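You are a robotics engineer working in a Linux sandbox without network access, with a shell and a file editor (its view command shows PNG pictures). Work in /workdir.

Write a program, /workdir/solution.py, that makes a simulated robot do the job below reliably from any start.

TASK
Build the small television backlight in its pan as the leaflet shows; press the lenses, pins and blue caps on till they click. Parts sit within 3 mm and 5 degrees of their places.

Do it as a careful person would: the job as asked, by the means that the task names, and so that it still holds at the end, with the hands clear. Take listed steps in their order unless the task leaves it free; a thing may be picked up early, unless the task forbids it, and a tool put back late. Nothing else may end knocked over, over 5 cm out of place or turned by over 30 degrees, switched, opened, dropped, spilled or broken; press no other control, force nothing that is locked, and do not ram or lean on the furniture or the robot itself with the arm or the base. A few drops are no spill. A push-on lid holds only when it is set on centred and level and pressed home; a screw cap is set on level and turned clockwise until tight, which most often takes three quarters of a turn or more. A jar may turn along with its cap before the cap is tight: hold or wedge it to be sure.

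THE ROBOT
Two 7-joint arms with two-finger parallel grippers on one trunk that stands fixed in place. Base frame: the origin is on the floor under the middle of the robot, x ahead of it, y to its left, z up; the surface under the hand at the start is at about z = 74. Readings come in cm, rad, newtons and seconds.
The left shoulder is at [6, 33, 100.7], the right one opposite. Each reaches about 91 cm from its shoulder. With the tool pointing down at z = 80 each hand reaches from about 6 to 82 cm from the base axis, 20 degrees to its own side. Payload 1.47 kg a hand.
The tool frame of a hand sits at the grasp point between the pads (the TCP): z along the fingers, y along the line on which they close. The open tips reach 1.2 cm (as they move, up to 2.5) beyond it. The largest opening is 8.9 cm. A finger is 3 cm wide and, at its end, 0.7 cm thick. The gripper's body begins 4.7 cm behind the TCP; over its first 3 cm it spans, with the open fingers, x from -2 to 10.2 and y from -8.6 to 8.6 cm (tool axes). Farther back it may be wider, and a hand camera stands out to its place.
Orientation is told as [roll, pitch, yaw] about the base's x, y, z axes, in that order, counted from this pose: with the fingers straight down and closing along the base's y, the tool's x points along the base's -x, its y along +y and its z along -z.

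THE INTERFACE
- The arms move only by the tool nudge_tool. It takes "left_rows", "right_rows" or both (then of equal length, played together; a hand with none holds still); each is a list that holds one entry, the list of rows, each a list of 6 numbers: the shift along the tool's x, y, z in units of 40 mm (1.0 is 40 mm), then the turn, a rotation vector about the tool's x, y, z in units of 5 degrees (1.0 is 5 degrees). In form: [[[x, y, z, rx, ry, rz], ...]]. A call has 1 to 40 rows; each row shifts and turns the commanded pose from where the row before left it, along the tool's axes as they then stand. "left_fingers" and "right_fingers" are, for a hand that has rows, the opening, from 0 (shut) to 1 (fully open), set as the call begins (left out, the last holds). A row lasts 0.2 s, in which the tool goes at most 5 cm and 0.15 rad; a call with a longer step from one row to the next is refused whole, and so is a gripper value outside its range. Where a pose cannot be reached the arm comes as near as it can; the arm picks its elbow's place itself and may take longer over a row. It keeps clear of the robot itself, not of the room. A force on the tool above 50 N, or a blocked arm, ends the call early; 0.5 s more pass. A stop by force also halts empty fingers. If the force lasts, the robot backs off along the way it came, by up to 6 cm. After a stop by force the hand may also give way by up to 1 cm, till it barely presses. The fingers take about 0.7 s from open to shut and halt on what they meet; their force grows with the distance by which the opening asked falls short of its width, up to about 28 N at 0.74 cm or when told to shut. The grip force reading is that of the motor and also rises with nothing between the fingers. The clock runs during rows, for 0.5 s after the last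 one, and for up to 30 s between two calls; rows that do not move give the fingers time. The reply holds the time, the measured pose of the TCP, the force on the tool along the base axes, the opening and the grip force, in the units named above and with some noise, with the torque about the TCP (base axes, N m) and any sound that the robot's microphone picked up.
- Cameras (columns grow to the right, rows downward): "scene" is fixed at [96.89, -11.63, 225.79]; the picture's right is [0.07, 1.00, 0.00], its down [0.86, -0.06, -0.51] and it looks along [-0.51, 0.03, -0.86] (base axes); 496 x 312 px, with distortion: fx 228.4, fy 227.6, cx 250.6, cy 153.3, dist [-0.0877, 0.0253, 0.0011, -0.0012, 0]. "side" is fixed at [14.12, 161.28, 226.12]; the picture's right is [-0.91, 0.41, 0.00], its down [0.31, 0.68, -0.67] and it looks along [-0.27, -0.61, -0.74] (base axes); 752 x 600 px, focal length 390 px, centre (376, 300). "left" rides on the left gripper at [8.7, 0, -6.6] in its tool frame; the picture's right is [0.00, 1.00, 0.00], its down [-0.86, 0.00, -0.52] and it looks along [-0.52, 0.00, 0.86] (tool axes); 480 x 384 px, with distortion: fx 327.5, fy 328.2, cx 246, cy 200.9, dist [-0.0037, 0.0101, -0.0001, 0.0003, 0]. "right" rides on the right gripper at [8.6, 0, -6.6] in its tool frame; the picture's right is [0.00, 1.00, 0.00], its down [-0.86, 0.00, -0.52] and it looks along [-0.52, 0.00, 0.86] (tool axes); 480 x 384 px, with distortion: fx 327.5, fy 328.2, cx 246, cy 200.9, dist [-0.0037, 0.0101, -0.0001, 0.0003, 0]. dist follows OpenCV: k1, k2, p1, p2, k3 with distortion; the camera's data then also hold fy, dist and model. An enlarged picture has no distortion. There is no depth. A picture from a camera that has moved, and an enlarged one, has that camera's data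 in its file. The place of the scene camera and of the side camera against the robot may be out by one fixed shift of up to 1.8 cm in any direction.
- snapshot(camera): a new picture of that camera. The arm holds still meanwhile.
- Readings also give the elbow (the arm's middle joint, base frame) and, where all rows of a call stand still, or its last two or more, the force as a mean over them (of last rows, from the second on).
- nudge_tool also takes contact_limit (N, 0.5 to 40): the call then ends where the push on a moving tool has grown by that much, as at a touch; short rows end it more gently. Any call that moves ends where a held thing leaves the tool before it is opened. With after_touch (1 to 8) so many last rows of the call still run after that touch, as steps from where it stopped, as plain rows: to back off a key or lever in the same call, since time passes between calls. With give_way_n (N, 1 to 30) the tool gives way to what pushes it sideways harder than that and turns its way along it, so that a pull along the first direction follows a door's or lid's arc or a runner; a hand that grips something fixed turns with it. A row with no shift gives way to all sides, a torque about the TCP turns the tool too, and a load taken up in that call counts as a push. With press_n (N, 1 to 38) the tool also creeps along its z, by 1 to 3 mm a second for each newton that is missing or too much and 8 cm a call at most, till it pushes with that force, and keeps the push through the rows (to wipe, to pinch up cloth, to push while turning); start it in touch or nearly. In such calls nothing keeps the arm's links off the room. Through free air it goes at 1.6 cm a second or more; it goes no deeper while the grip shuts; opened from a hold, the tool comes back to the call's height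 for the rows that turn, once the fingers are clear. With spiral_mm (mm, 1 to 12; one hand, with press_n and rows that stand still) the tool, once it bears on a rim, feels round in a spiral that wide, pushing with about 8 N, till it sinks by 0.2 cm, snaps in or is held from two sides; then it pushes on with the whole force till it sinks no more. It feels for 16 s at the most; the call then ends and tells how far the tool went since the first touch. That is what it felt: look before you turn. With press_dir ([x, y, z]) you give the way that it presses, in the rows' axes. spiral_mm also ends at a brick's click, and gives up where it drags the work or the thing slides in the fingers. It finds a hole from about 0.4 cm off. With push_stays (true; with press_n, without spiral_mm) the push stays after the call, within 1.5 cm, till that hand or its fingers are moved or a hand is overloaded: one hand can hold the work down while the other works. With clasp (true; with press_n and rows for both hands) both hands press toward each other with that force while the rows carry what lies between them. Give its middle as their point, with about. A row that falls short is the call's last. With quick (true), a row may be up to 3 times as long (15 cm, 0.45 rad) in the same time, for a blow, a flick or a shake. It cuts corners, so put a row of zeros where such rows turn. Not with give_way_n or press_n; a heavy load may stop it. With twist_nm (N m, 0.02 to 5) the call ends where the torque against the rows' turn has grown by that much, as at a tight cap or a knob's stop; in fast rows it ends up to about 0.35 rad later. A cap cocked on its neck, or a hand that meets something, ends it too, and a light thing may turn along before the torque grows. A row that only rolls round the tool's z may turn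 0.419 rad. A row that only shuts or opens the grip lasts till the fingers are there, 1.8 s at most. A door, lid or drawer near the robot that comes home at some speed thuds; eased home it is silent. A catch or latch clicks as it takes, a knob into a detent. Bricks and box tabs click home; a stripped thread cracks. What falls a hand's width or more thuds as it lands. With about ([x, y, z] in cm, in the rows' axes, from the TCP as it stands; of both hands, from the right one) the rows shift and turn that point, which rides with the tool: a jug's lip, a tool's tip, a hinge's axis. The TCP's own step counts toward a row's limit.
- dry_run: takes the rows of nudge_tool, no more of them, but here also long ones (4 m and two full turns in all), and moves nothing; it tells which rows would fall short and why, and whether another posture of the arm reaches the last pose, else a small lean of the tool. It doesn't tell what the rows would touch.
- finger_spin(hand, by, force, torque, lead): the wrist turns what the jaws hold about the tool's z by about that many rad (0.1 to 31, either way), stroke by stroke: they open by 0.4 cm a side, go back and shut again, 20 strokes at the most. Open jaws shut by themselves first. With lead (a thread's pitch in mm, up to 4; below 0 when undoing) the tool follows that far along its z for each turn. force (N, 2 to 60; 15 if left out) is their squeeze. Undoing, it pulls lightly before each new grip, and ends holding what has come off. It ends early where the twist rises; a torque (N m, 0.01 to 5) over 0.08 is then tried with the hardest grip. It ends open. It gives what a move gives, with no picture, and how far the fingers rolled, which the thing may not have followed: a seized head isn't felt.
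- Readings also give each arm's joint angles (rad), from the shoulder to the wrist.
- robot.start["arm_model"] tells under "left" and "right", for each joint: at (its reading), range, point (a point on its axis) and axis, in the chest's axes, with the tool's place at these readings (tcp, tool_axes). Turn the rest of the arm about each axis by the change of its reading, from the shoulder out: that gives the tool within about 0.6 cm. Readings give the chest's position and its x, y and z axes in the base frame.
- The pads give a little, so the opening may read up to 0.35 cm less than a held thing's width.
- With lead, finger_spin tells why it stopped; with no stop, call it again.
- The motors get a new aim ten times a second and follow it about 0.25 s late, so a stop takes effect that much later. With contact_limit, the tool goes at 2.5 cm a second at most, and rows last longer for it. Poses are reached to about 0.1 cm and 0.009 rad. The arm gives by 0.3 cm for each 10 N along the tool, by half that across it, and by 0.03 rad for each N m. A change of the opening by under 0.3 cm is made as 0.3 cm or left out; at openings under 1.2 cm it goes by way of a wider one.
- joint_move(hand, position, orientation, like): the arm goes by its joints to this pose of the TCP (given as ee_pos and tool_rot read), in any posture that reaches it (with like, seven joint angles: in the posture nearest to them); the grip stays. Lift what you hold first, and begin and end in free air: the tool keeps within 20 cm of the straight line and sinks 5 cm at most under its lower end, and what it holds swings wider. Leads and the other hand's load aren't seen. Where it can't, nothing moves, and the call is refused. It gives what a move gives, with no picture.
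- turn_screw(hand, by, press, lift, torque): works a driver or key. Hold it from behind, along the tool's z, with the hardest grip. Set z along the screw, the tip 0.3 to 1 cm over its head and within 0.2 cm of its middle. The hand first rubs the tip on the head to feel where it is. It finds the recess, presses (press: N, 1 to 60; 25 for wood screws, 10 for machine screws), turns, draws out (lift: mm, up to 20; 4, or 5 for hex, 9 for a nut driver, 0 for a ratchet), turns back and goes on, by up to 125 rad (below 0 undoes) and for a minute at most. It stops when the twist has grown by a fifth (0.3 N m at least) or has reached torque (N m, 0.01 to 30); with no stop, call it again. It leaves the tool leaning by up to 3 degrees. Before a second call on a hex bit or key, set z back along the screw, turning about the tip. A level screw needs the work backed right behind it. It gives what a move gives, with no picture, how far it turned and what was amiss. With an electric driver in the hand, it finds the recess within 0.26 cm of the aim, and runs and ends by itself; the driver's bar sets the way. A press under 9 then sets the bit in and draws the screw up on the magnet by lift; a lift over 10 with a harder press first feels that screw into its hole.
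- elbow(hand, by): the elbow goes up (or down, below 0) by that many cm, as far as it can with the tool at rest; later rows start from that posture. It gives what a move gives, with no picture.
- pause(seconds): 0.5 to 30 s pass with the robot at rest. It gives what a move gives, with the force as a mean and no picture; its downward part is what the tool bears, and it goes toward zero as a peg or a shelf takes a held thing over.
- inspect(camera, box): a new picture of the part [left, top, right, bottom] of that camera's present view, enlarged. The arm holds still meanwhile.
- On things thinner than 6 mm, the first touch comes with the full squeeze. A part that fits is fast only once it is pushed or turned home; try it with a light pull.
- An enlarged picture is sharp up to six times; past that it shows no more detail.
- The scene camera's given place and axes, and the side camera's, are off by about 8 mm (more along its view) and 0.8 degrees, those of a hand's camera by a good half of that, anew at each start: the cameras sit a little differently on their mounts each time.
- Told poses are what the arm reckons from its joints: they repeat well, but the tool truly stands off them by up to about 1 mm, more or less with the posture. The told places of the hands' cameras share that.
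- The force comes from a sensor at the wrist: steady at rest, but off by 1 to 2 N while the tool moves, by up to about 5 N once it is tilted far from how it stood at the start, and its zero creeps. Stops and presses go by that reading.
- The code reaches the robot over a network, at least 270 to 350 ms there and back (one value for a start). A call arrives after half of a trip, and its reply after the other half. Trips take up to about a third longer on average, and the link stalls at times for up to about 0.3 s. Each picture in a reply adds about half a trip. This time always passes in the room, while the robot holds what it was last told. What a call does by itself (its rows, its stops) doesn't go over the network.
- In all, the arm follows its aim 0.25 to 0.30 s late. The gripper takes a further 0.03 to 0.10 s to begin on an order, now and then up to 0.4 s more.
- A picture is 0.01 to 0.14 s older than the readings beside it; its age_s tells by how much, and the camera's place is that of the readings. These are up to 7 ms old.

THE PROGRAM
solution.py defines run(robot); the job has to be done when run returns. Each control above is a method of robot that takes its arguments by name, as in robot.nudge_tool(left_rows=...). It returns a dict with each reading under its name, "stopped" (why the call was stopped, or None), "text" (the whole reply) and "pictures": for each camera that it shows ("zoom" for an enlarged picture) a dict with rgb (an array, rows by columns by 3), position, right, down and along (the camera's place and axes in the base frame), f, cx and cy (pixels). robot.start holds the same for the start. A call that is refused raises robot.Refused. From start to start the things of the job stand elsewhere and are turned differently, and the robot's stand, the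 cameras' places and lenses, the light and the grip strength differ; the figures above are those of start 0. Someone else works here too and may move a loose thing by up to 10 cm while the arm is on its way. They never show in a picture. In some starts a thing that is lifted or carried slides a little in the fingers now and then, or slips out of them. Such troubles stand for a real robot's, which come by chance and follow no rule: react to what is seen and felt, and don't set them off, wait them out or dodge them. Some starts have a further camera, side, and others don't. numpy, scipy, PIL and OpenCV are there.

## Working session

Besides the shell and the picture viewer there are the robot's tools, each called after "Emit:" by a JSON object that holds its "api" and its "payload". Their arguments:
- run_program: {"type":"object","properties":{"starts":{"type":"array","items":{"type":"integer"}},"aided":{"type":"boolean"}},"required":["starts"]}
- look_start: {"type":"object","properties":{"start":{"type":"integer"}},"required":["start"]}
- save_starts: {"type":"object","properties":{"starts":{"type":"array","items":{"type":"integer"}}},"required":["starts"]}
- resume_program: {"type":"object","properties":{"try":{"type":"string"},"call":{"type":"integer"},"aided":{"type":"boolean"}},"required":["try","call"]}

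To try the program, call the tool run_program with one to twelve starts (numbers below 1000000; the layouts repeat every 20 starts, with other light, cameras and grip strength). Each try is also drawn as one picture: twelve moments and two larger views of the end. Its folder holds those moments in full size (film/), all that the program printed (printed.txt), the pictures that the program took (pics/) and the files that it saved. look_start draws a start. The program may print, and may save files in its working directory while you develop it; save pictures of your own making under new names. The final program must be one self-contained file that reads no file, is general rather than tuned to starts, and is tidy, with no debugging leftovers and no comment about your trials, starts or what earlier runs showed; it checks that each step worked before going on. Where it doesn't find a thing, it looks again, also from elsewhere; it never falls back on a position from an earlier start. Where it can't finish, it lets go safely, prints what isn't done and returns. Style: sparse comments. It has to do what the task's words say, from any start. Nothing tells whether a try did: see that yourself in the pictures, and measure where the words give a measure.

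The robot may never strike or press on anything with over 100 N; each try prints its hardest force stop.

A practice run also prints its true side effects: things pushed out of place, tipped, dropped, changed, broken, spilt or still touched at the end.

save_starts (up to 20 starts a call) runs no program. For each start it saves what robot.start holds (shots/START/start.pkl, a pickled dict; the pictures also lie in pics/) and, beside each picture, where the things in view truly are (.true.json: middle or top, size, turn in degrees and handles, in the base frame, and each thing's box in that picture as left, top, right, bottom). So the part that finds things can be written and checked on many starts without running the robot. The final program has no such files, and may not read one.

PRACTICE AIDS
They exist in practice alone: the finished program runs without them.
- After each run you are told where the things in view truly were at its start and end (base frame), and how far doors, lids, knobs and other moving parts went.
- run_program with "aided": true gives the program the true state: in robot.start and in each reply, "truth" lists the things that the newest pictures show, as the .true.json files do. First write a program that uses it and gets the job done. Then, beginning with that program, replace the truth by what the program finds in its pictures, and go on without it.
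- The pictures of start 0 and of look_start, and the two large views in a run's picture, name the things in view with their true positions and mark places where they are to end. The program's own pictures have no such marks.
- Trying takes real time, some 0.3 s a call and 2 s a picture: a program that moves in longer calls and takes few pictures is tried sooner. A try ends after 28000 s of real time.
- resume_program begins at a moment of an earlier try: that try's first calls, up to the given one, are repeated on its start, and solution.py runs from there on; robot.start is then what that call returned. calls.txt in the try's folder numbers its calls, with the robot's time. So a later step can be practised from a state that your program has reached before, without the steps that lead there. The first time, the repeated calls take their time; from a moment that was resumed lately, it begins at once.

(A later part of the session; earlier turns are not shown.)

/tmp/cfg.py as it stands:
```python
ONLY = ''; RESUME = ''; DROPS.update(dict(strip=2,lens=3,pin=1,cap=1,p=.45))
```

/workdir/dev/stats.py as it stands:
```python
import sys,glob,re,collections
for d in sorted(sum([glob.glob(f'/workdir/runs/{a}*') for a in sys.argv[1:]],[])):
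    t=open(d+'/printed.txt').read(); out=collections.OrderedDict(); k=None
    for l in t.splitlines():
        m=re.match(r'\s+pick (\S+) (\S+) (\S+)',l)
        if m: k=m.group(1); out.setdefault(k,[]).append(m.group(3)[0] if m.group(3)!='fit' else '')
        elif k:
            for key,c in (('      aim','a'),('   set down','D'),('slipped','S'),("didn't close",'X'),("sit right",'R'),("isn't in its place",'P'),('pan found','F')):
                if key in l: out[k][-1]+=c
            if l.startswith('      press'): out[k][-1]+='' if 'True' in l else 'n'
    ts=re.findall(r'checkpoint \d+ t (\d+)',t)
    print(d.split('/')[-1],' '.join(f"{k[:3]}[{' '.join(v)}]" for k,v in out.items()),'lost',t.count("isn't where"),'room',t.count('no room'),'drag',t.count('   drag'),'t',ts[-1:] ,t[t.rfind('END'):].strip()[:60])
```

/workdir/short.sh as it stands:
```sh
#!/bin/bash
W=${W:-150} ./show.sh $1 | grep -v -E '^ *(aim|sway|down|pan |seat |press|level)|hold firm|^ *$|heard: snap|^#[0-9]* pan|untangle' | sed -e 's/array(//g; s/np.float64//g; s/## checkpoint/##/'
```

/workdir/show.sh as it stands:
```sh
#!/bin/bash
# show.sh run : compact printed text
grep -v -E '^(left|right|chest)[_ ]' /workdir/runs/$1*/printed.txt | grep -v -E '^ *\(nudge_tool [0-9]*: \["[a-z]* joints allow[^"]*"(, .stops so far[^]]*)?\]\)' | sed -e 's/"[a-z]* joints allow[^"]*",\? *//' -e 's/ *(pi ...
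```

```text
truly, at the start (base frame, cm): small backlight pan middle [69.2, -16.4, 76.3], turned -87.0 degrees; short light strip middle [64.2, 7.2, 74.2], turned -1.0 degrees; short light strip middle [72.5, 6.7, 74.6], turned -97.0 degrees; short light strip middle [48.8, -25.4, 74.2], turned 22.0 degrees; small white reflector middle [72.6, 10.5, 74.9], turned -90.0 degrees; small diffuser middle [75.4, -45.2, 76.1], turned -100.0 degrees; black panel frame middle [56.6, -43.5, 74.4], turned -90.0 degrees; round lens middle [53.6, 19.5, 75.8], turned -90.0 degrees; round lens middle [53.6, 15.5, 75.8], turned -90.0 degrees; round lens middle [53.6, 11.5, 75.8], turned -90.0 degrees; round lens middle [58.6, 19.5, 75.8], turned -90.0 degrees; round lens middle [58.6, 15.5, 75.8], turned -90.0 degrees; round lens middle [58.6, 11.5, 75.8], turned -90.0 degrees; support pin middle [48.0, 5.4, 74.5], turned -15.0 degrees; support pin middle [46.6, -6.9, 74.5], turned -162.0 degrees; blue push cap middle [81.9, 4.6, 74.6], turned 92.0 degrees
truly, at the end (base frame, cm): small backlight pan middle [69.2, -16.4, 76.3], turned -87.0 degrees; short light strip middle [69.0, -15.6, 74.9], turned -87.0 degrees; short light strip middle [68.9, -10.0, 74.9], turned 93.0 degrees; short light strip middle [69.5, -22.8, 74.9], turned 93.0 degrees; small white reflector middle [74.5, 16.1, 74.9], turned -90.0 degrees; small diffuser middle [75.4, -45.2, 76.1], turned -100.0 degrees; black panel frame middle [56.6, -43.5, 74.4], turned -90.0 degrees; round lens middle [58.6, 15.5, 75.8], turned -90.0 degrees; round lens middle [58.6, 11.5, 75.8], turned -90.0 degrees; blue push cap middle [81.9, 4.6, 74.6], turned 92.0 degrees; blue push cap middle [81.3, -4.8, 74.6],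 turned -67.0 degrees; blue push cap middle [83.0, -12.3, 74.6], turned 102.0 degrees; blue push cap middle [82.0, 0.8, 74.6], turned -32.0 degrees; strip rest middle [54.3, -16.0, 74.8], turned -90.0 degrees; white tray middle [64.6, 52.5, 75.2], turned -90.0 degrees; leaflet middle [98.3, -13.4, 87.3], turned -93.0 degrees
truly, parts that move: white spares box inner wall turns from 90 (shut) to 0 (open) degrees: 0 at the start, 0 to 0 on the way, 0 at the end; white spares box right side turns from 90 (shut) to 0 (open) degrees: 0 at the start, 0 to 0 on the way, 0 at the end
                                                                                                                                                                                                                                                                                                                                                                                                                                                                                                                                                                                                                                                                                                                                                                                                                                                                                                                                                                                                                                                                                                                                                                                                                                                                                                                                                                                                                                                                                                                                                                                                                                                                                                                                                                                                                                                                                    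                                                                                                                                                                                                                                                                                                                                                                                                                                                                                                                                                                                                                     END {'strip': 1, 'lens': 6, 'reflector': 1, 'pin': 2, 'diffuser': 1, 'frame': 1, 'cap': 4}
```

```bash
cd /workdir && python3 dev/stats.py 025; for s in 80 88 90; do echo == $s; W=170 ./short.sh 025_start$s | sed -n '/done 3/,$p' | grep -v -E "^ *(seated|circled|pressed|short)" | awk '/done [0-9]/{c=$0;next}{print}' | cut -c1-150 | tail -32; done
```

```text
025_start80 str[S a DS a a] len[S an S S an an sD sD sD sD sD sD sD sD] lost 0 room 1 drag 0 t ['748'] END {'lens': 3, 'reflector': 1, 'pin': 2, 'diffuser': 1, 'fr
025_start82 str[a S S a] lost 1 room 8 drag 7 t ['398'] END {'strip': 1, 'lens': 6, 'reflector': 1, 'pin': 2, 'diffu
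025_start83 str[S S a S a] fra[D] lost 9 room 1 drag 0 t ['643'] END {'strip': 1, 'lens': 6, 'reflector': 1, 'pin': 2, 'diffu
025_start84 str[a S S aD a a] len[D S S an an S sD sD sD sD sD sD sD sD] lost 1 room 1 drag 1 t ['799'] END {'lens': 4, 'reflector': 1, 'pin': 2, 'diffuser': 1, 'fr
025_start87 str[S a a a] len[S an an an S S sD sD sD sD sD sD an sD sD sD sD sD sD sD sD sD] lost 1 room 0 drag 0 t ['995'] END {'lens': 2, 'reflector': 1, 'pin': 2, 'diffuser': 1, 'fr
025_start88 str[D a S S a a] len[an an an an S S] lost 3 room 5 drag 3 t ['726'] END {'lens': 2, 'reflector': 1, 'pin': 2, 'diffuser': 1, 'fr
025_start89 str[S a X X S X S] lost 3 room 1 drag 0 t ['480'] END {'strip': 2, 'lens': 6, 'reflector': 1, 'pin': 2, 'diffu
025_start90 str[a a S a] len[an an S an an S sD sD sD sD sD sD sD sD] lost 0 room 0 drag 0 t ['708'] END {'lens': 2, 'reflector': 1, 'pin': 2, 'diffuser': 1, 'fr
025_start92 str[a a S a] len[S S an an S an sD sD sD sD sD sD sD sD sD] lost 0 room 0 drag 0 t ['738'] END {'lens': 3, 'reflector': 1, 'pin': 2, 'diffuser': 1, 'fr
025_start96 str[D a a X S X X] lost 0 room 5 drag 0 t ['336'] END {'strip': 1, 'lens': 6, 'reflector': 1, 'pin': 2, 'diffu
== 80
 pick lens right fit 2.4 [58.9 19.9 78.3] [48. 15. -.]
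#69 #70 round .87 1 .86 [53.59 19.57 75.93] [53.59 19.57 75.91]
 pick lens right fit 2.5 [54. 20. 78.5] [48. 15. -.]
#74 #75 round .87 180 .87 [61.65 -4.16 74.39] [61.65 -4.17 74.39]
 TRUE ([61.9, -4.1, 74.4], 180, -180.0)
 pick lens left shift 17.9 [61.7 -4.3 77.1] [-48. 25. .]
 set down [57.05 -7.03 77. ] [-30. 24.92 . ] 179.99
#77 #78 round .9 180 .9 [ 61.43 -10.73 74.27] [ 61.43 -10.73 74.28]
lens: there is no room for the fingers
#79 #80 round .89 180 .89 [56.79 -7.17 74.4 ] [56.79 -7.17 74.4 ]
 pick lens left shift 17.9 [56.9 -7.3 77.1] [-48. 25. -.]
 set down [57.07 -7.01 77.04] [ . 25.21 .11] 179.99
#82 #83 round .89 180 .89 [56.79 -6.96 74.39] [56.79 -6.96 74.39]
 pick lens left shift 17.9 [56.9 -7.1 77.1] [-48. 25. .]
 set down [57.16 -7. 76.99] [ . 24.81 . ] 179.99
#85 #86 round .89 180 .89 [56.9 -7.11 74.37] [56.9 -7.11 74.38]
 pick lens left shift 17.9 [57. -7.2 77. ] [-48. 25. -.]
 set down [57.07 -7.03 77.1 ] [-30. 25.15 -.23] 179.99
#88 #89 round .88 180 .88 [56.69 -7.1 74.37] [56.69 -7.1 74.38]
 pick lens left shift 17.9 [56.8 -7.2 77. ] [-48. 25. .]
 set down [57.14 -7.08 77.11] [-30. 25.1 .11] 179.99
#91 #92 round .89 180 .89 [56.91 -7.21 74.45] [56.91 -7.21 74.44]
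 pick lens left shift 17.9 [57. -7.3 77.1] [-48. 25. -.]
 set down [57.11 -7.12 77.09] [-45. 24.69 -.11] 179.99
#94 #95 round .89 180 .89 [56.85 -7.09 74.41] [56.85 -7.08 74.41]
 pick lens left shift 17.9 [56.9 -7.2 77.1] [-48. 25. .]
 set down [57.13 -7.01 77.01] [-. 25.21 .11] 179.99
#97 #98 round .88 180 .88 [56.8 -7.06 74.42] [56.8 -7.06 74.42]
 pick lens left shift 17.9 [56.9 -7.2 77.1] [-48. 25. -.]
 set down [57.13 -7.09 77.09] [-30. 25.32 .17] 179.99
dev abort
 END {'lens': 3, 'reflector': 1, 'pin': 2, 'diffuser': 1, 'frame': 1, 'cap': 4}
== 88
 DEV DROP at [ 72.79 -13.59 78.32]
lens: it slipped out of the fingers
#72 #73 #74 search lens [([ 71. , -15.4, 75.3]), (.72))]
#75 #76 round .72 88 .64 [ 70.94 -15.19 75.37] [ 70.93 -15.19 75.21]
lens: there is no room for the fingers
#77 #78 round .89 1 .89 [58.57 14.55 75.74] [58.57 14.55 75.73]
 pick lens right fit 3.2 [58.7 14.7 78.4] [48. 25. .]
 DEV DROP at [ 72.78 -16.88 78.53]
lens: it slipped out of the fingers
#80 #81 #82 search lens [([ 79.7, -18.4, 74.3]), .59)]
#83 #84 round .69 4 .67 [ 79.55 -18.5 74.94] [ 79.55 -18.49 74.76]
 TRUE ([79.5, -18.5, 74.8], 180, 156.0)
lens: there is no room for the fingers
 drag lens right [ 71.47 -15.38 79.09] [-19.66 20. . ] [ 73.01 -13.97 75.37] 0
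#85 #86 round .35 65 .25 [ 72.12 -13.82 75.24] [ 72.12 -14.03 75.18]
 TRUE ([71.1, -13.9, 74.8], 180, 155.0)
lens: it isn't where it was seen
#87 #88 #89 search lens [([ 71. , -13.8, 74.3]), .63)]
#90 #91 round .59 180 .58 [ 71.09 -13.8 74.89] [ 71.09 -13.8 74.85]
lens: there is no room for the fingers
 drag lens right [ 71.66 -14.57 77.96] [-53.57 12. . ] [ 73.37 -14.55 74.85] 0
#92 #93 round .4 95 .39 [ 72.5 -15.03 75.25] [ 72.52 -15.04 75.15]
 TRUE ([71.9, -14.6, 75.3], 90, -131.0)
lens: it isn't where it was seen
#94 #95 #96 search lens [([ 72.3, -14.8, 75.2]), (.66))]
#97 #98 round .8 90 .79 [ 71.97 -14.49 75.18] [ 71.97 -14.49 75.18]
lens: there is no room for the fingers
 drag lens right [ 72.3 -14.95 78.89] [-54.33 20. . ] [ 69.62 -14.03 75.18] 0
#99 #100 round .57 180 .57 [ 70.8 -14.05 74.83] [ 70.8 -14.06 74.81]
lens: there is no room for the fingers
dev abort
 END {'lens': 2, 'reflector': 1, 'pin': 2, 'diffuser': 1, 'frame': 1, 'cap': 4}
== 90
 pick lens right fit 3.2 [55.1 21.6 78.4] [48. 25. .]
#61 #62 round .88 0 .88 [54.56 25.41 75.69] [54.56 25.41 75.69]
 pick lens right fit 3.2 [54.7 25.5 78.4] [48. 25. .]
 DEV DROP at [67.76 -3.93 80.26]
lens: it slipped out of the fingers
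#64 #65 #66 search lens [([67.3, -3.6, 74.3]), .67)]
#67 #68 round .61 180 .61 [ 69.19 -14.34 74.7 ] [ 69.19 -14.34 74.7 ]
 pick lens right shift 25.5 [ 69. -15.1 77.3] [24. 39. 14.]
 set down [ 54.85 -40.27 77.17] [-30. 39.13 13.81] 179.99
#70 #71 round .86 179 .86 [ 55.55 -39.95 74.39] [ 55.55 -39.96 74.39]
 pick lens right shift 18.1 [ 55.6 -40.1 77.1] [-48. 25. .]
 set down [ 55.58 -40.06 77.09] [-45. 24.98 -.17] 179.99
#73 #74 round .88 180 .88 [ 55.42 -39.96 74.41] [ 55.42 -39.96 74.41]
 pick lens right shift 18.1 [ 55.5 -40.1 77.1] [-48. 25. .]
 set down [ 55.61 -40.09 77.04] [-45. 25.1 -.4] 179.99
#76 #77 round .88 179 .88 [ 55.55 -39.96 74.37] [ 55.55 -39.97 74.38]
 pick lens right shift 18.1 [ 55.6 -40.1 77. ] [-48. 25. -.]
 set down [ 55.66 -40.14 77. ] [-45. 25.1 -.29] 179.99
#79 #80 round .88 180 .88 [ 55.55 -40.08 74.42] [ 55.55 -40.08 74.42]
 pick lens right shift 18.1 [ 55.6 -40.2 77.1] [-48. 25. -.]
 set down [ 55.55 -40.03 77.11] [-45. 24.58 -.23] 179.99
#82 #83 round .88 180 .88 [ 55.46 -39.88 74.36] [ 55.46 -39.88 74.37]
 pick lens right shift 18.1 [ 55.6 -40. 77. ] [-48. 25. -.]
 set down [ 55.55 -40.04 76.98] [-45. 24.92 -.23] 179.99
#85 #86 round .88 180 .88 [ 55.47 -39.97 74.45] [ 55.47 -39.96 74.45]
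 pick lens right shift 18.1 [ 55.6 -40.1 77.1] [-48. 25. .]
 set down [ 55.55 -40.05 77.07] [-45. 24.98 -.29] 179.99
#88 #89 round .88 180 .88 [ 55.45 -39.93 74.42] [ 55.45 -39.93 74.42]
 pick lens right shift 18.1 [ 55.5 -40. 77.1] [-48. 25. -.]
 set down [ 55.55 -40.05 77.06] [-45. 24.87 -. ] 179.99
dev abort
 END {'lens': 2, 'reflector': 1, 'pin': 2, 'diffuser': 1, 'frame': 1, 'cap': 4}
```

```bash
cd /workdir && ls && wc -l src/*.py && cat build.sh mk.sh short.sh
```

```text
alltruth.txt
build.sh
dev
mk.sh
mont.py
out
pics
probe_base.py
runs
short.sh
shots
show.sh
solution.py
src
start0
   115 src/10_geometry.py
    60 src/20_view.py
   182 src/22_edges.py
   113 src/24_parts.py
    56 src/25_heights.py
   295 src/26_survey.py
   114 src/28_bench.py
   268 src/30_hand.py
   322 src/34_grasps.py
   119 src/40_moves.py
   147 src/42_measure.py
   353 src/44_job.py
  2144 total
#!/bin/bash
# build.sh [extra files]: concatenates src/*.py (or only those below 40 when extras are given) into solution.py
cd /workdir
python3 - "$@" <<'PY'
import sys,glob
fs=sorted(glob.glob('src/*.py'))
out='\n\n\n'.join(open(f).read().strip('\n') for f in fs+sys.argv[1:])+'\n'
compile(out,'solution.py','exec'); open('solution.py','w').write(out); print(len(out.split('\n')),'lines')
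PY
#!/bin/bash
# mk.sh "only kinds" [resume state file] ["lens=2,pin=1,p=.4" injected drops] : dev build
cd /workdir; echo "ONLY = '$1'; RESUME = '$2'; DROPS.update(dict($3))" > /tmp/cfg.py; ./build.sh dev/p_dev.py /tmp/cfg.py ${@:4}
#!/bin/bash
W=${W:-150} ./show.sh $1 | grep -v -E '^ *(aim|sway|down|pan |seat |press|level)|hold firm|^ *$|heard: snap|^#[0-9]* pan|untangle' | sed -e 's/array(//g; s/np.float64//g; s/## checkpoint/##/'
```

```bash
cd /workdir && cat src/10_geometry.py src/30_hand.py
```

```text
"""Builds the small television backlight: strips, lenses, reflector, pins, diffuser, frame, caps."""
import copy
import functools
import itertools

import cv2
import numpy as np
from scipy.optimize import least_squares
from scipy.spatial.transform import Rotation

UP = np.array([0.0, 0.0, 1.0])
EX, EY = np.array([1.0, 0.0, 0.0]), np.array([0.0, 1.0, 0.0])


def vec(*a):
    return np.array(a, float)


def unit(v):
    return v / (np.linalg.norm(v, axis=-1, keepdims=True) + 1e-12)


def norm(v):
    return float(np.linalg.norm(v))


def turn(rotvec):
    return cv2.Rodrigues(np.asarray(rotvec, float))[0]


def rotvec_of(rot):
    return Rotation.from_matrix(rot).as_rotvec()


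def rot_x(deg):
    return turn(EX * np.radians(deg))


def rot_y(deg):
    return turn(EY * np.radians(deg))


def rot_z(deg):
    return turn(UP * np.radians(deg))


def wrap(deg, period=360.0):
    return (deg + period / 2) % period - period / 2


def heading(v):
    return float(np.degrees(np.arctan2(v[1], v[0])))


def angle(a, b):
    return float(np.degrees(np.arccos(np.clip(unit(a) @ unit(b), -1, 1))))


def flat(v):
    return vec(v[0], v[1], 0.0)


def aim(az, tilt=0.0, roll=0.0):
    """Tool axes with the camera side facing azimuth az; a positive tilt raises that side."""
    return rot_z(az) @ np.diag([1.0, -1.0, -1.0]) @ rot_y(tilt) @ rot_x(roll)


def upright(axis):
    """The smallest rotation that takes z to axis."""
    k = np.cross(UP, axis)
    if norm(k) < 1e-6:
        return np.eye(3) if axis[2] > 0 else rot_x(180)
    return turn(unit(k) * np.radians(angle(UP, axis)))


class Pose:
    score = 1.0

    def __init__(self, p=(0, 0, 0), rot=None):
        self.p = np.array(p, float)
        self.R = np.eye(3) if rot is None else np.array(rot, float)

    def __call__(self, points):
        return np.asarray(points, float) @ self.R.T + self.p

    def __matmul__(self, other):
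        return Pose(self(other.p), self.R @ other.R)

    def inv(self):
        return Pose(-self.R.T @ self.p, self.R.T)

    def shifted(self, d):
        return Pose(self.p + d, self.R)

    def stepped(self, x):
        return Pose(self.p + x[:3], turn(x[3:6]) @ self.R)

    @property
    def yaw(self):
        return heading(self.R[:, 0])

    @property
    def axis(self):
        return self.R[:, 2]


def lying(x, y, z, yaw=0.0):
    return Pose((x, y, z), rot_z(yaw))


def box_points(low, high, step):
    """Points on the faces of a box."""
    axes = [np.linspace(a, b, max(2, int(np.ceil((b - a) / step)) + 1)) for a, b in zip(low, high)]
    grid = np.stack(np.meshgrid(*axes, indexing="ij"), -1).reshape(-1, 3)
    return grid[np.any(np.isclose(grid, low) | np.isclose(grid, high), axis=1)]
OPEN = 8.9


def tip_at(width):
    """How far the fingertips stand beyond the TCP at this opening."""
    return -2.85 + np.sqrt(5.4 ** 2 - (width / 2 - 0.95) ** 2)


def hand_boxes(width):
    """The hand as boxes (low corner, high corner) in tool axes, the two finger plates first."""
    h, tip = width / 2, tip_at(width)
    halves = [((-1.5, h, tip - 4.0), (1.5, h + 0.76, tip)),
              ((-1.0, h, tip - 4.5), (1.0, h + 1.4, tip - 1.1)),
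              ((-1.6, h, tip - 5.5), (1.6, h + 2.4, tip - 3.2)),
              ((-1.8, h, -5.5), (1.8, 5.5 + 0.35 * width, tip - 5.2))]
    boxes = [box for a, b in halves for box in ((a, b), ((a[0], -b[1], a[2]), (b[0], -a[1], b[2])))]
    boxes += [((-2.2, -6.0, -8.0), (2.2, 6.0, -4.7)), ((2.2, -4.6, -10.0), (10.4, 4.6, -4.7)),
              ((-4.0, -5.5, -24.0), (4.0, 5.5, -8.0))]
    return [(np.array(a, float), np.array(b, float)) for a, b in boxes]


@functools.lru_cache(None)
def hand_points(shut, wide):
    """Points on the hand while it closes from wide to shut: those near the fingertips, and the others."""
    boxes = hand_boxes(wide)
    tip = (tip_at(shut) + tip_at(wide)) / 2
    near = np.vstack([box_points(vec(-1.5, shut / 2 + 0.13, tip - 2.5), vec(1.5, wide / 2 + 0.76, tip), 0.22),
                      box_points(boxes[2][0] + (0, 0.76, 1.4), boxes[2][1], 0.3)])
    return np.vstack([near, near * vec(1, -1, 1)]), np.vstack([box_points(a, b, 1.1) for a, b in boxes[4:]])


def open_fingers():
    h, tip = 4.44, 1.27
    one = np.vstack([line((1.5, h + 0.753, tip - 1.7), (1.5, h + 0.753, tip - 0.4), -1, step=0.16),
                     line((1.4, h + 0.62, tip - 0.12), (1.4, h + 0.28, tip - 0.12), -1, step=0.06),
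                     line((0.9, h + 0.046, tip - 0.12), (-0.9, h + 0.046, tip - 0.12), -1, step=0.18),
                     line((-1.45, h - 0.007, tip - 0.7), (-1.45, h - 0.007, tip - 2.8), -1, step=0.2)])
    return Shape(one, one * vec(1, -1, 1, 1, -1, 1, -1, 1, 1, 1))


def attitude(rot):
    """The (az, tilt, roll) that aim turns into these axes."""
    az, tilt, roll = Rotation.from_matrix(rot @ np.diag([1.0, -1.0, -1.0])).as_euler("ZYX", degrees=True)
    return vec(az, -tilt, roll)


class Setback(Exception):
    """A step didn't work; the part is taken up afresh."""


class Cramped(Setback):
    """The fingers can't get at the part as it lies."""


class Lost(Setback):
    """The part has to be looked for."""

    def __init__(self, thing, why):
        super().__init__(why)
        self.thing = thing


class Arm:
    def __init__(self, robot, side):
        self.robot, self.side = robot, side
        self.sign = 1 if side == "left" else -1
        self.shoulder = vec(*robot.start["chest position"]) + robot.start["arm_model"][side]["point"][0]
        self.clicked = self.dropped = False
        self.read(robot.start)
        self.goal = self.at
        self.asked = OPEN
        self.lens = View(robot.start["pictures"][side])
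        self.mount = self.at.inv() @ self.lens.told
        self.fix, self.calibrated = Pose(), False
        self.load = self.hold = self.grasp = self.origin = None

    def read(self, reply):
        value = lambda name: np.array(reply[f"{self.side}_{name}"], float)
        rot = Rotation.from_euler("xyz", value("tool_rot")).as_matrix() @ np.diag([-1.0, 1.0, -1.0])
        self.at = Pose(value("ee_pos"), rot)
        self.width, self.force, self.joints = float(value("grip_width")), value("force"), value("joint angles")
        self.reply = reply
        self.dropped |= "left the tool" in (reply.get("stopped") or "")
        self.clicked |= any(row.startswith("heard") and ("snap" in row or "click" in row) for row in reply["text"].splitlines())

    @property
    def eye(self):
        return self.mount @ self.fix

    def bearing(self, p):
        return heading(p - self.shoulder)

    def posture(self, p, rot):
        """For many tool poses, with the elbow up: the reach to spare, the wrist's place, its bend and its twist."""
        z, dot = rot[:, :, 2], lambda a, b: np.sum(a * b, axis=1, keepdims=True)
        hub = p - 24.68 * z
        fore = unit(hub - self.shoulder)
        for k in range(3):
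            ahead = unit(fore - dot(fore, z) * z)
            d = hub - 7.6 * ahead - self.shoulder
            span = np.sqrt(dot(d, d))
            slack = 64.89 - span[:, 0] if k == 0 else slack
            along = np.clip((span ** 2 + 29.76 ** 2 - 35.12 ** 2) / (2 * span), -29.76, 29.76)
            fore = unit(d - along * d / span - np.sqrt(29.76 ** 2 - along ** 2) * unit(UP - d * d[:, 2:] / span ** 2))
        bend = np.degrees(np.arccos(np.clip(dot(fore, z)[:, 0], -1, 1)))
        twist = np.degrees(np.arctan2(dot(ahead, rot[:, :, 1]), dot(ahead, rot[:, :, 0]))[:, 0])
        return slack, self.shoulder + d, bend, twist

    def strain(self, p, rot):
        """How awkward each of these tool poses is; infinite where the arm can't take it."""
        slack, _, bend, twist = self.posture(p, rot)
        cost = (twist / 110) ** 4 + 0.4 * np.maximum(4 - slack, 0) + 0.08 * np.maximum(22 - bend, 0)
        return np.where((slack > 0.8) & (np.abs(twist) < 145), cost, np.inf)

    def clearance(self, heights, tool, shut, wide):
        """By how much the hand stands clear above everything at this pose."""
        near, far = hand_points(round(shut, 1), round(wide, 1))
        gap = heights.gap(tool(near))
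        if gap < -2.5:
            return gap
        wrist = self.posture(tool.p[None], tool.R[None])[1] + disc(5.0, -5.5)[::151]
        return min(gap, heights.gap(tool(far), True) - 0.3, heights.gap(wrist, True) - 1.0)

    def play(self, poses, width=None, rest=0, **options):
        """Runs the tool through the poses, one a row; returns whether it got to the end."""
        if width is not None:
            self.asked = width
            options[f"{self.side}_fingers"] = float(np.clip(width / OPEN, 0, 1))
        poses = list(poses) + [poses[-1] if poses else self.goal] * rest
        for k in range(0, len(poses), 40):
            part = poses[k:k + 40]
            steps = [a.inv() @ b for a, b in zip([self.goal] + part, part)]
            rows = [np.r_[step.p / 4, np.degrees(rotvec_of(step.R)) / 5].tolist() for step in steps]
            self.read(self.robot.nudge_tool(**{f"{self.side}_rows": [rows]}, **options))
            self.goal = part[-1]
            if self.reply["stopped"] or "press_n" in options or "out of reach" in self.reply["text"]:
                self.goal = self.at
                return False
        if norm(self.at.p - self.goal.p) > 0.3 and norm(self.force) < 3.5:
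            self.goal = self.at
        return True

    def path(self, start, end, step=4.0, pivot=None):
        """Poses from start to end; the pivot (tool axes) goes straight and the wrist turns its safe way round."""
        pivot = vec(0, 0, 2.5) if pivot is None else pivot
        a, b = attitude(start.R), attitude(end.R)
        for angles, pose in ((a, start), (b, end)):
            bearing = self.bearing(pose.p)
            angles[0] = bearing + wrap(angles[0] - bearing)
        p, q = start(pivot), end(pivot)
        n = int(max(1, np.ceil(norm(q - p) / step), np.ceil(np.abs(b - a).sum() / 7.5)))
        rots = [(t, aim(*(a + t * (b - a)))) for t in np.arange(1, n + 1) / n]
        return [Pose(p + t * (q - p) - rot @ pivot, rot) for t, rot in rots]

    def move(self, *poses, step=4.0, pivot=None, **options):
        ends = (self.goal,) + poses
        return self.play([p for a, b in zip(ends, poses) for p in self.path(a, b, step, pivot)], **options)

    def settle(self, pose, points, tolerance):
        """Takes out what the arm falls short of the pose by, as felt at these points of the tool."""
        point = points.mean(0)
        for gain in (0.9, 0.7, 0.5, 0.5):
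            miss, twist = pose(point) - self.at(point), rotvec_of(pose.R @ self.at.R.T)
            misses = np.abs(pose(points) - self.at(points)).max(0)
            if norm(miss) > 1.0 or norm(misses[:2]) < tolerance and misses[2] < 0.15:
                break
            rot = turn(gain * twist) @ self.goal.R
            self.play([Pose(self.goal(point) + gain * miss - rot @ point, rot)])

    def lower(self, depth, step, limit, sway=0.0):
        """Goes down, circling by the sway, till the depth or a touch; returns whether it touched."""
        n = max(1, int(np.ceil(depth / step)))
        start = self.goal
        rows = [start.shifted(rot_z(50 * k) @ EX * sway * min(1, k / 3, (n - k) / 3) - depth * k / n * UP) for k in range(1, n + 1)]
        return not self.play(rows, contact_limit=limit)

    @property
    def down(self):
        """The way to push for an upright force; its slant makes up for the one at which the arm gives."""
        return unit(-UP - 0.36 * unit(flat(self.at.p - self.shoulder)))

    def press(self, force, rows, poses=(), **options):
        self.play(poses, rest=rows, press_n=force, press_dir=(self.down @ self.goal.R).tolist(), **options)

    def circle(self, radius):
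        """Circles ever wider under a light push, so that a peg and its hole find each other."""
        start = self.goal
        self.press(2.5, 2, [start.shifted(rot_z(60 * k) @ EX * radius * min(1, k / 14, (24 - k) / 3)) for k in range(1, 25)])

    def click(self):
        self.press(30, 5)
        print("      pressed", self.force, self.at.p)  # DEV
        self.press(1.5, 4)

    def rise(self, height, step=1.0):
        self.move(self.goal.shifted(height * UP), step=step)

    def grip(self, width):
        self.play([], width=width, rest=3 + int(abs(width - self.width) / 2.5))

    def take(self, thing, grasp):
        self.load, self.hold, self.grasp = thing, self.at.inv() @ thing.pose, grasp
        self.origin, self.held_width, self.dropped = self.at, self.width, False

    def release(self, spare):
        self.load = None
        self.grip(self.width + spare)

    def check_load(self):
        if self.load and (self.dropped or self.width < min(self.held_width, self.grasp.width) - 0.45):
            thing, self.load = self.load, None
            thing.pose = self.at @ self.hold
            raise Lost(thing, "it slipped out of the fingers")

    def is_at(self, pose):
        return norm(self.at.p - pose.p) < 0.7 and norm(rotvec_of(self.at.R @ pose.R.T)) < 0.05

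    def unwind(self, pose):
        """Goes to the pose by the joints, with the elbow up and the wrist untwisted."""
        bearing = self.bearing(pose.p)
        twist = wrap(attitude(pose.R)[0] - bearing)
        like = [-self.sign * np.radians(bearing), 0.2, 0.0, 2.0, 0.0, 0.8, self.sign * np.radians(twist)]
        rpy = Rotation.from_matrix(pose.R @ np.diag([-1.0, 1.0, -1.0])).as_euler("xyz")
        self.read(self.robot.joint_move(hand=self.side, position=pose.p.tolist(), orientation=rpy.tolist(),
                                        like=[float(v) for v in like]))
        self.goal = self.at

    def picture(self, points=None, margin=0.0):
        """A new view, enlarged about the points if there are any."""
        if points is None:
            pic = self.robot.snapshot(camera=self.side)["pictures"][self.side]
        else:
            lens = self.lens
            q = (self.at @ self.eye).inv()(np.reshape(points, (-1, 3)))
            uv, pad = lens.pixels(q), margin * lens.f[0] / max(q[:, 2].min(), 5)
            size = lens.size * np.clip(np.max((np.ptp(uv, axis=0) + 2 * pad) / lens.size), 1 / 6, 1)
            low = np.clip((uv.min(0) + uv.max(0) - size) / 2, 0, lens.size - size)
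            box = [int(round(v)) for v in (*low, *(low + size))]
            pic = self.robot.inspect(camera=self.side, box=box)["pictures"]["zoom"]
        view = View(pic, self.fix)
        view.tool = view.told @ self.mount.inv()
        self.mask(view)
        return view

    def mask(self, view):
        view.hidden[:] = 0
        for low, high in hand_boxes(self.width)[:8]:
            view.cover((view.pose @ self.eye.inv())(box_points(low - 0.02, high + 0.02, 9.0)))

    def calibrate(self, views):
        """Finds how the camera truly sits from the outline of the open fingers in these views."""
        fingers = open_fingers()
        for view in views:
            view.hidden[:] = 0
        scene = lambda x: [(v, (self.mount @ Pose().stepped(x)).inv(), fingers) for v in views[:4]]
        x, traces, _ = align(scene, [0.35, 0.35, 0.7, 0.008, 0.008, 0.008], (1.8, 0.4, 0.15, 0.1), 3000)
        score = support(traces)[0]
        if score > 0.55:
            self.fix, self.calibrated = Pose().stepped(x), True
        for view in views:
            view.pose = view.told @ self.fix
            self.mask(view)

    def facing(self, point, az, tilt, distance, low=0.0):
        """The tool pose from which the camera sees the point at this distance, low degrees under its middle."""
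        rot = aim(az, tilt)
        ray = self.eye.R @ vec(0, np.sin(np.radians(low)), np.cos(np.radians(low)))
        return Pose(point - rot @ (self.eye.p + distance * ray), rot)
```

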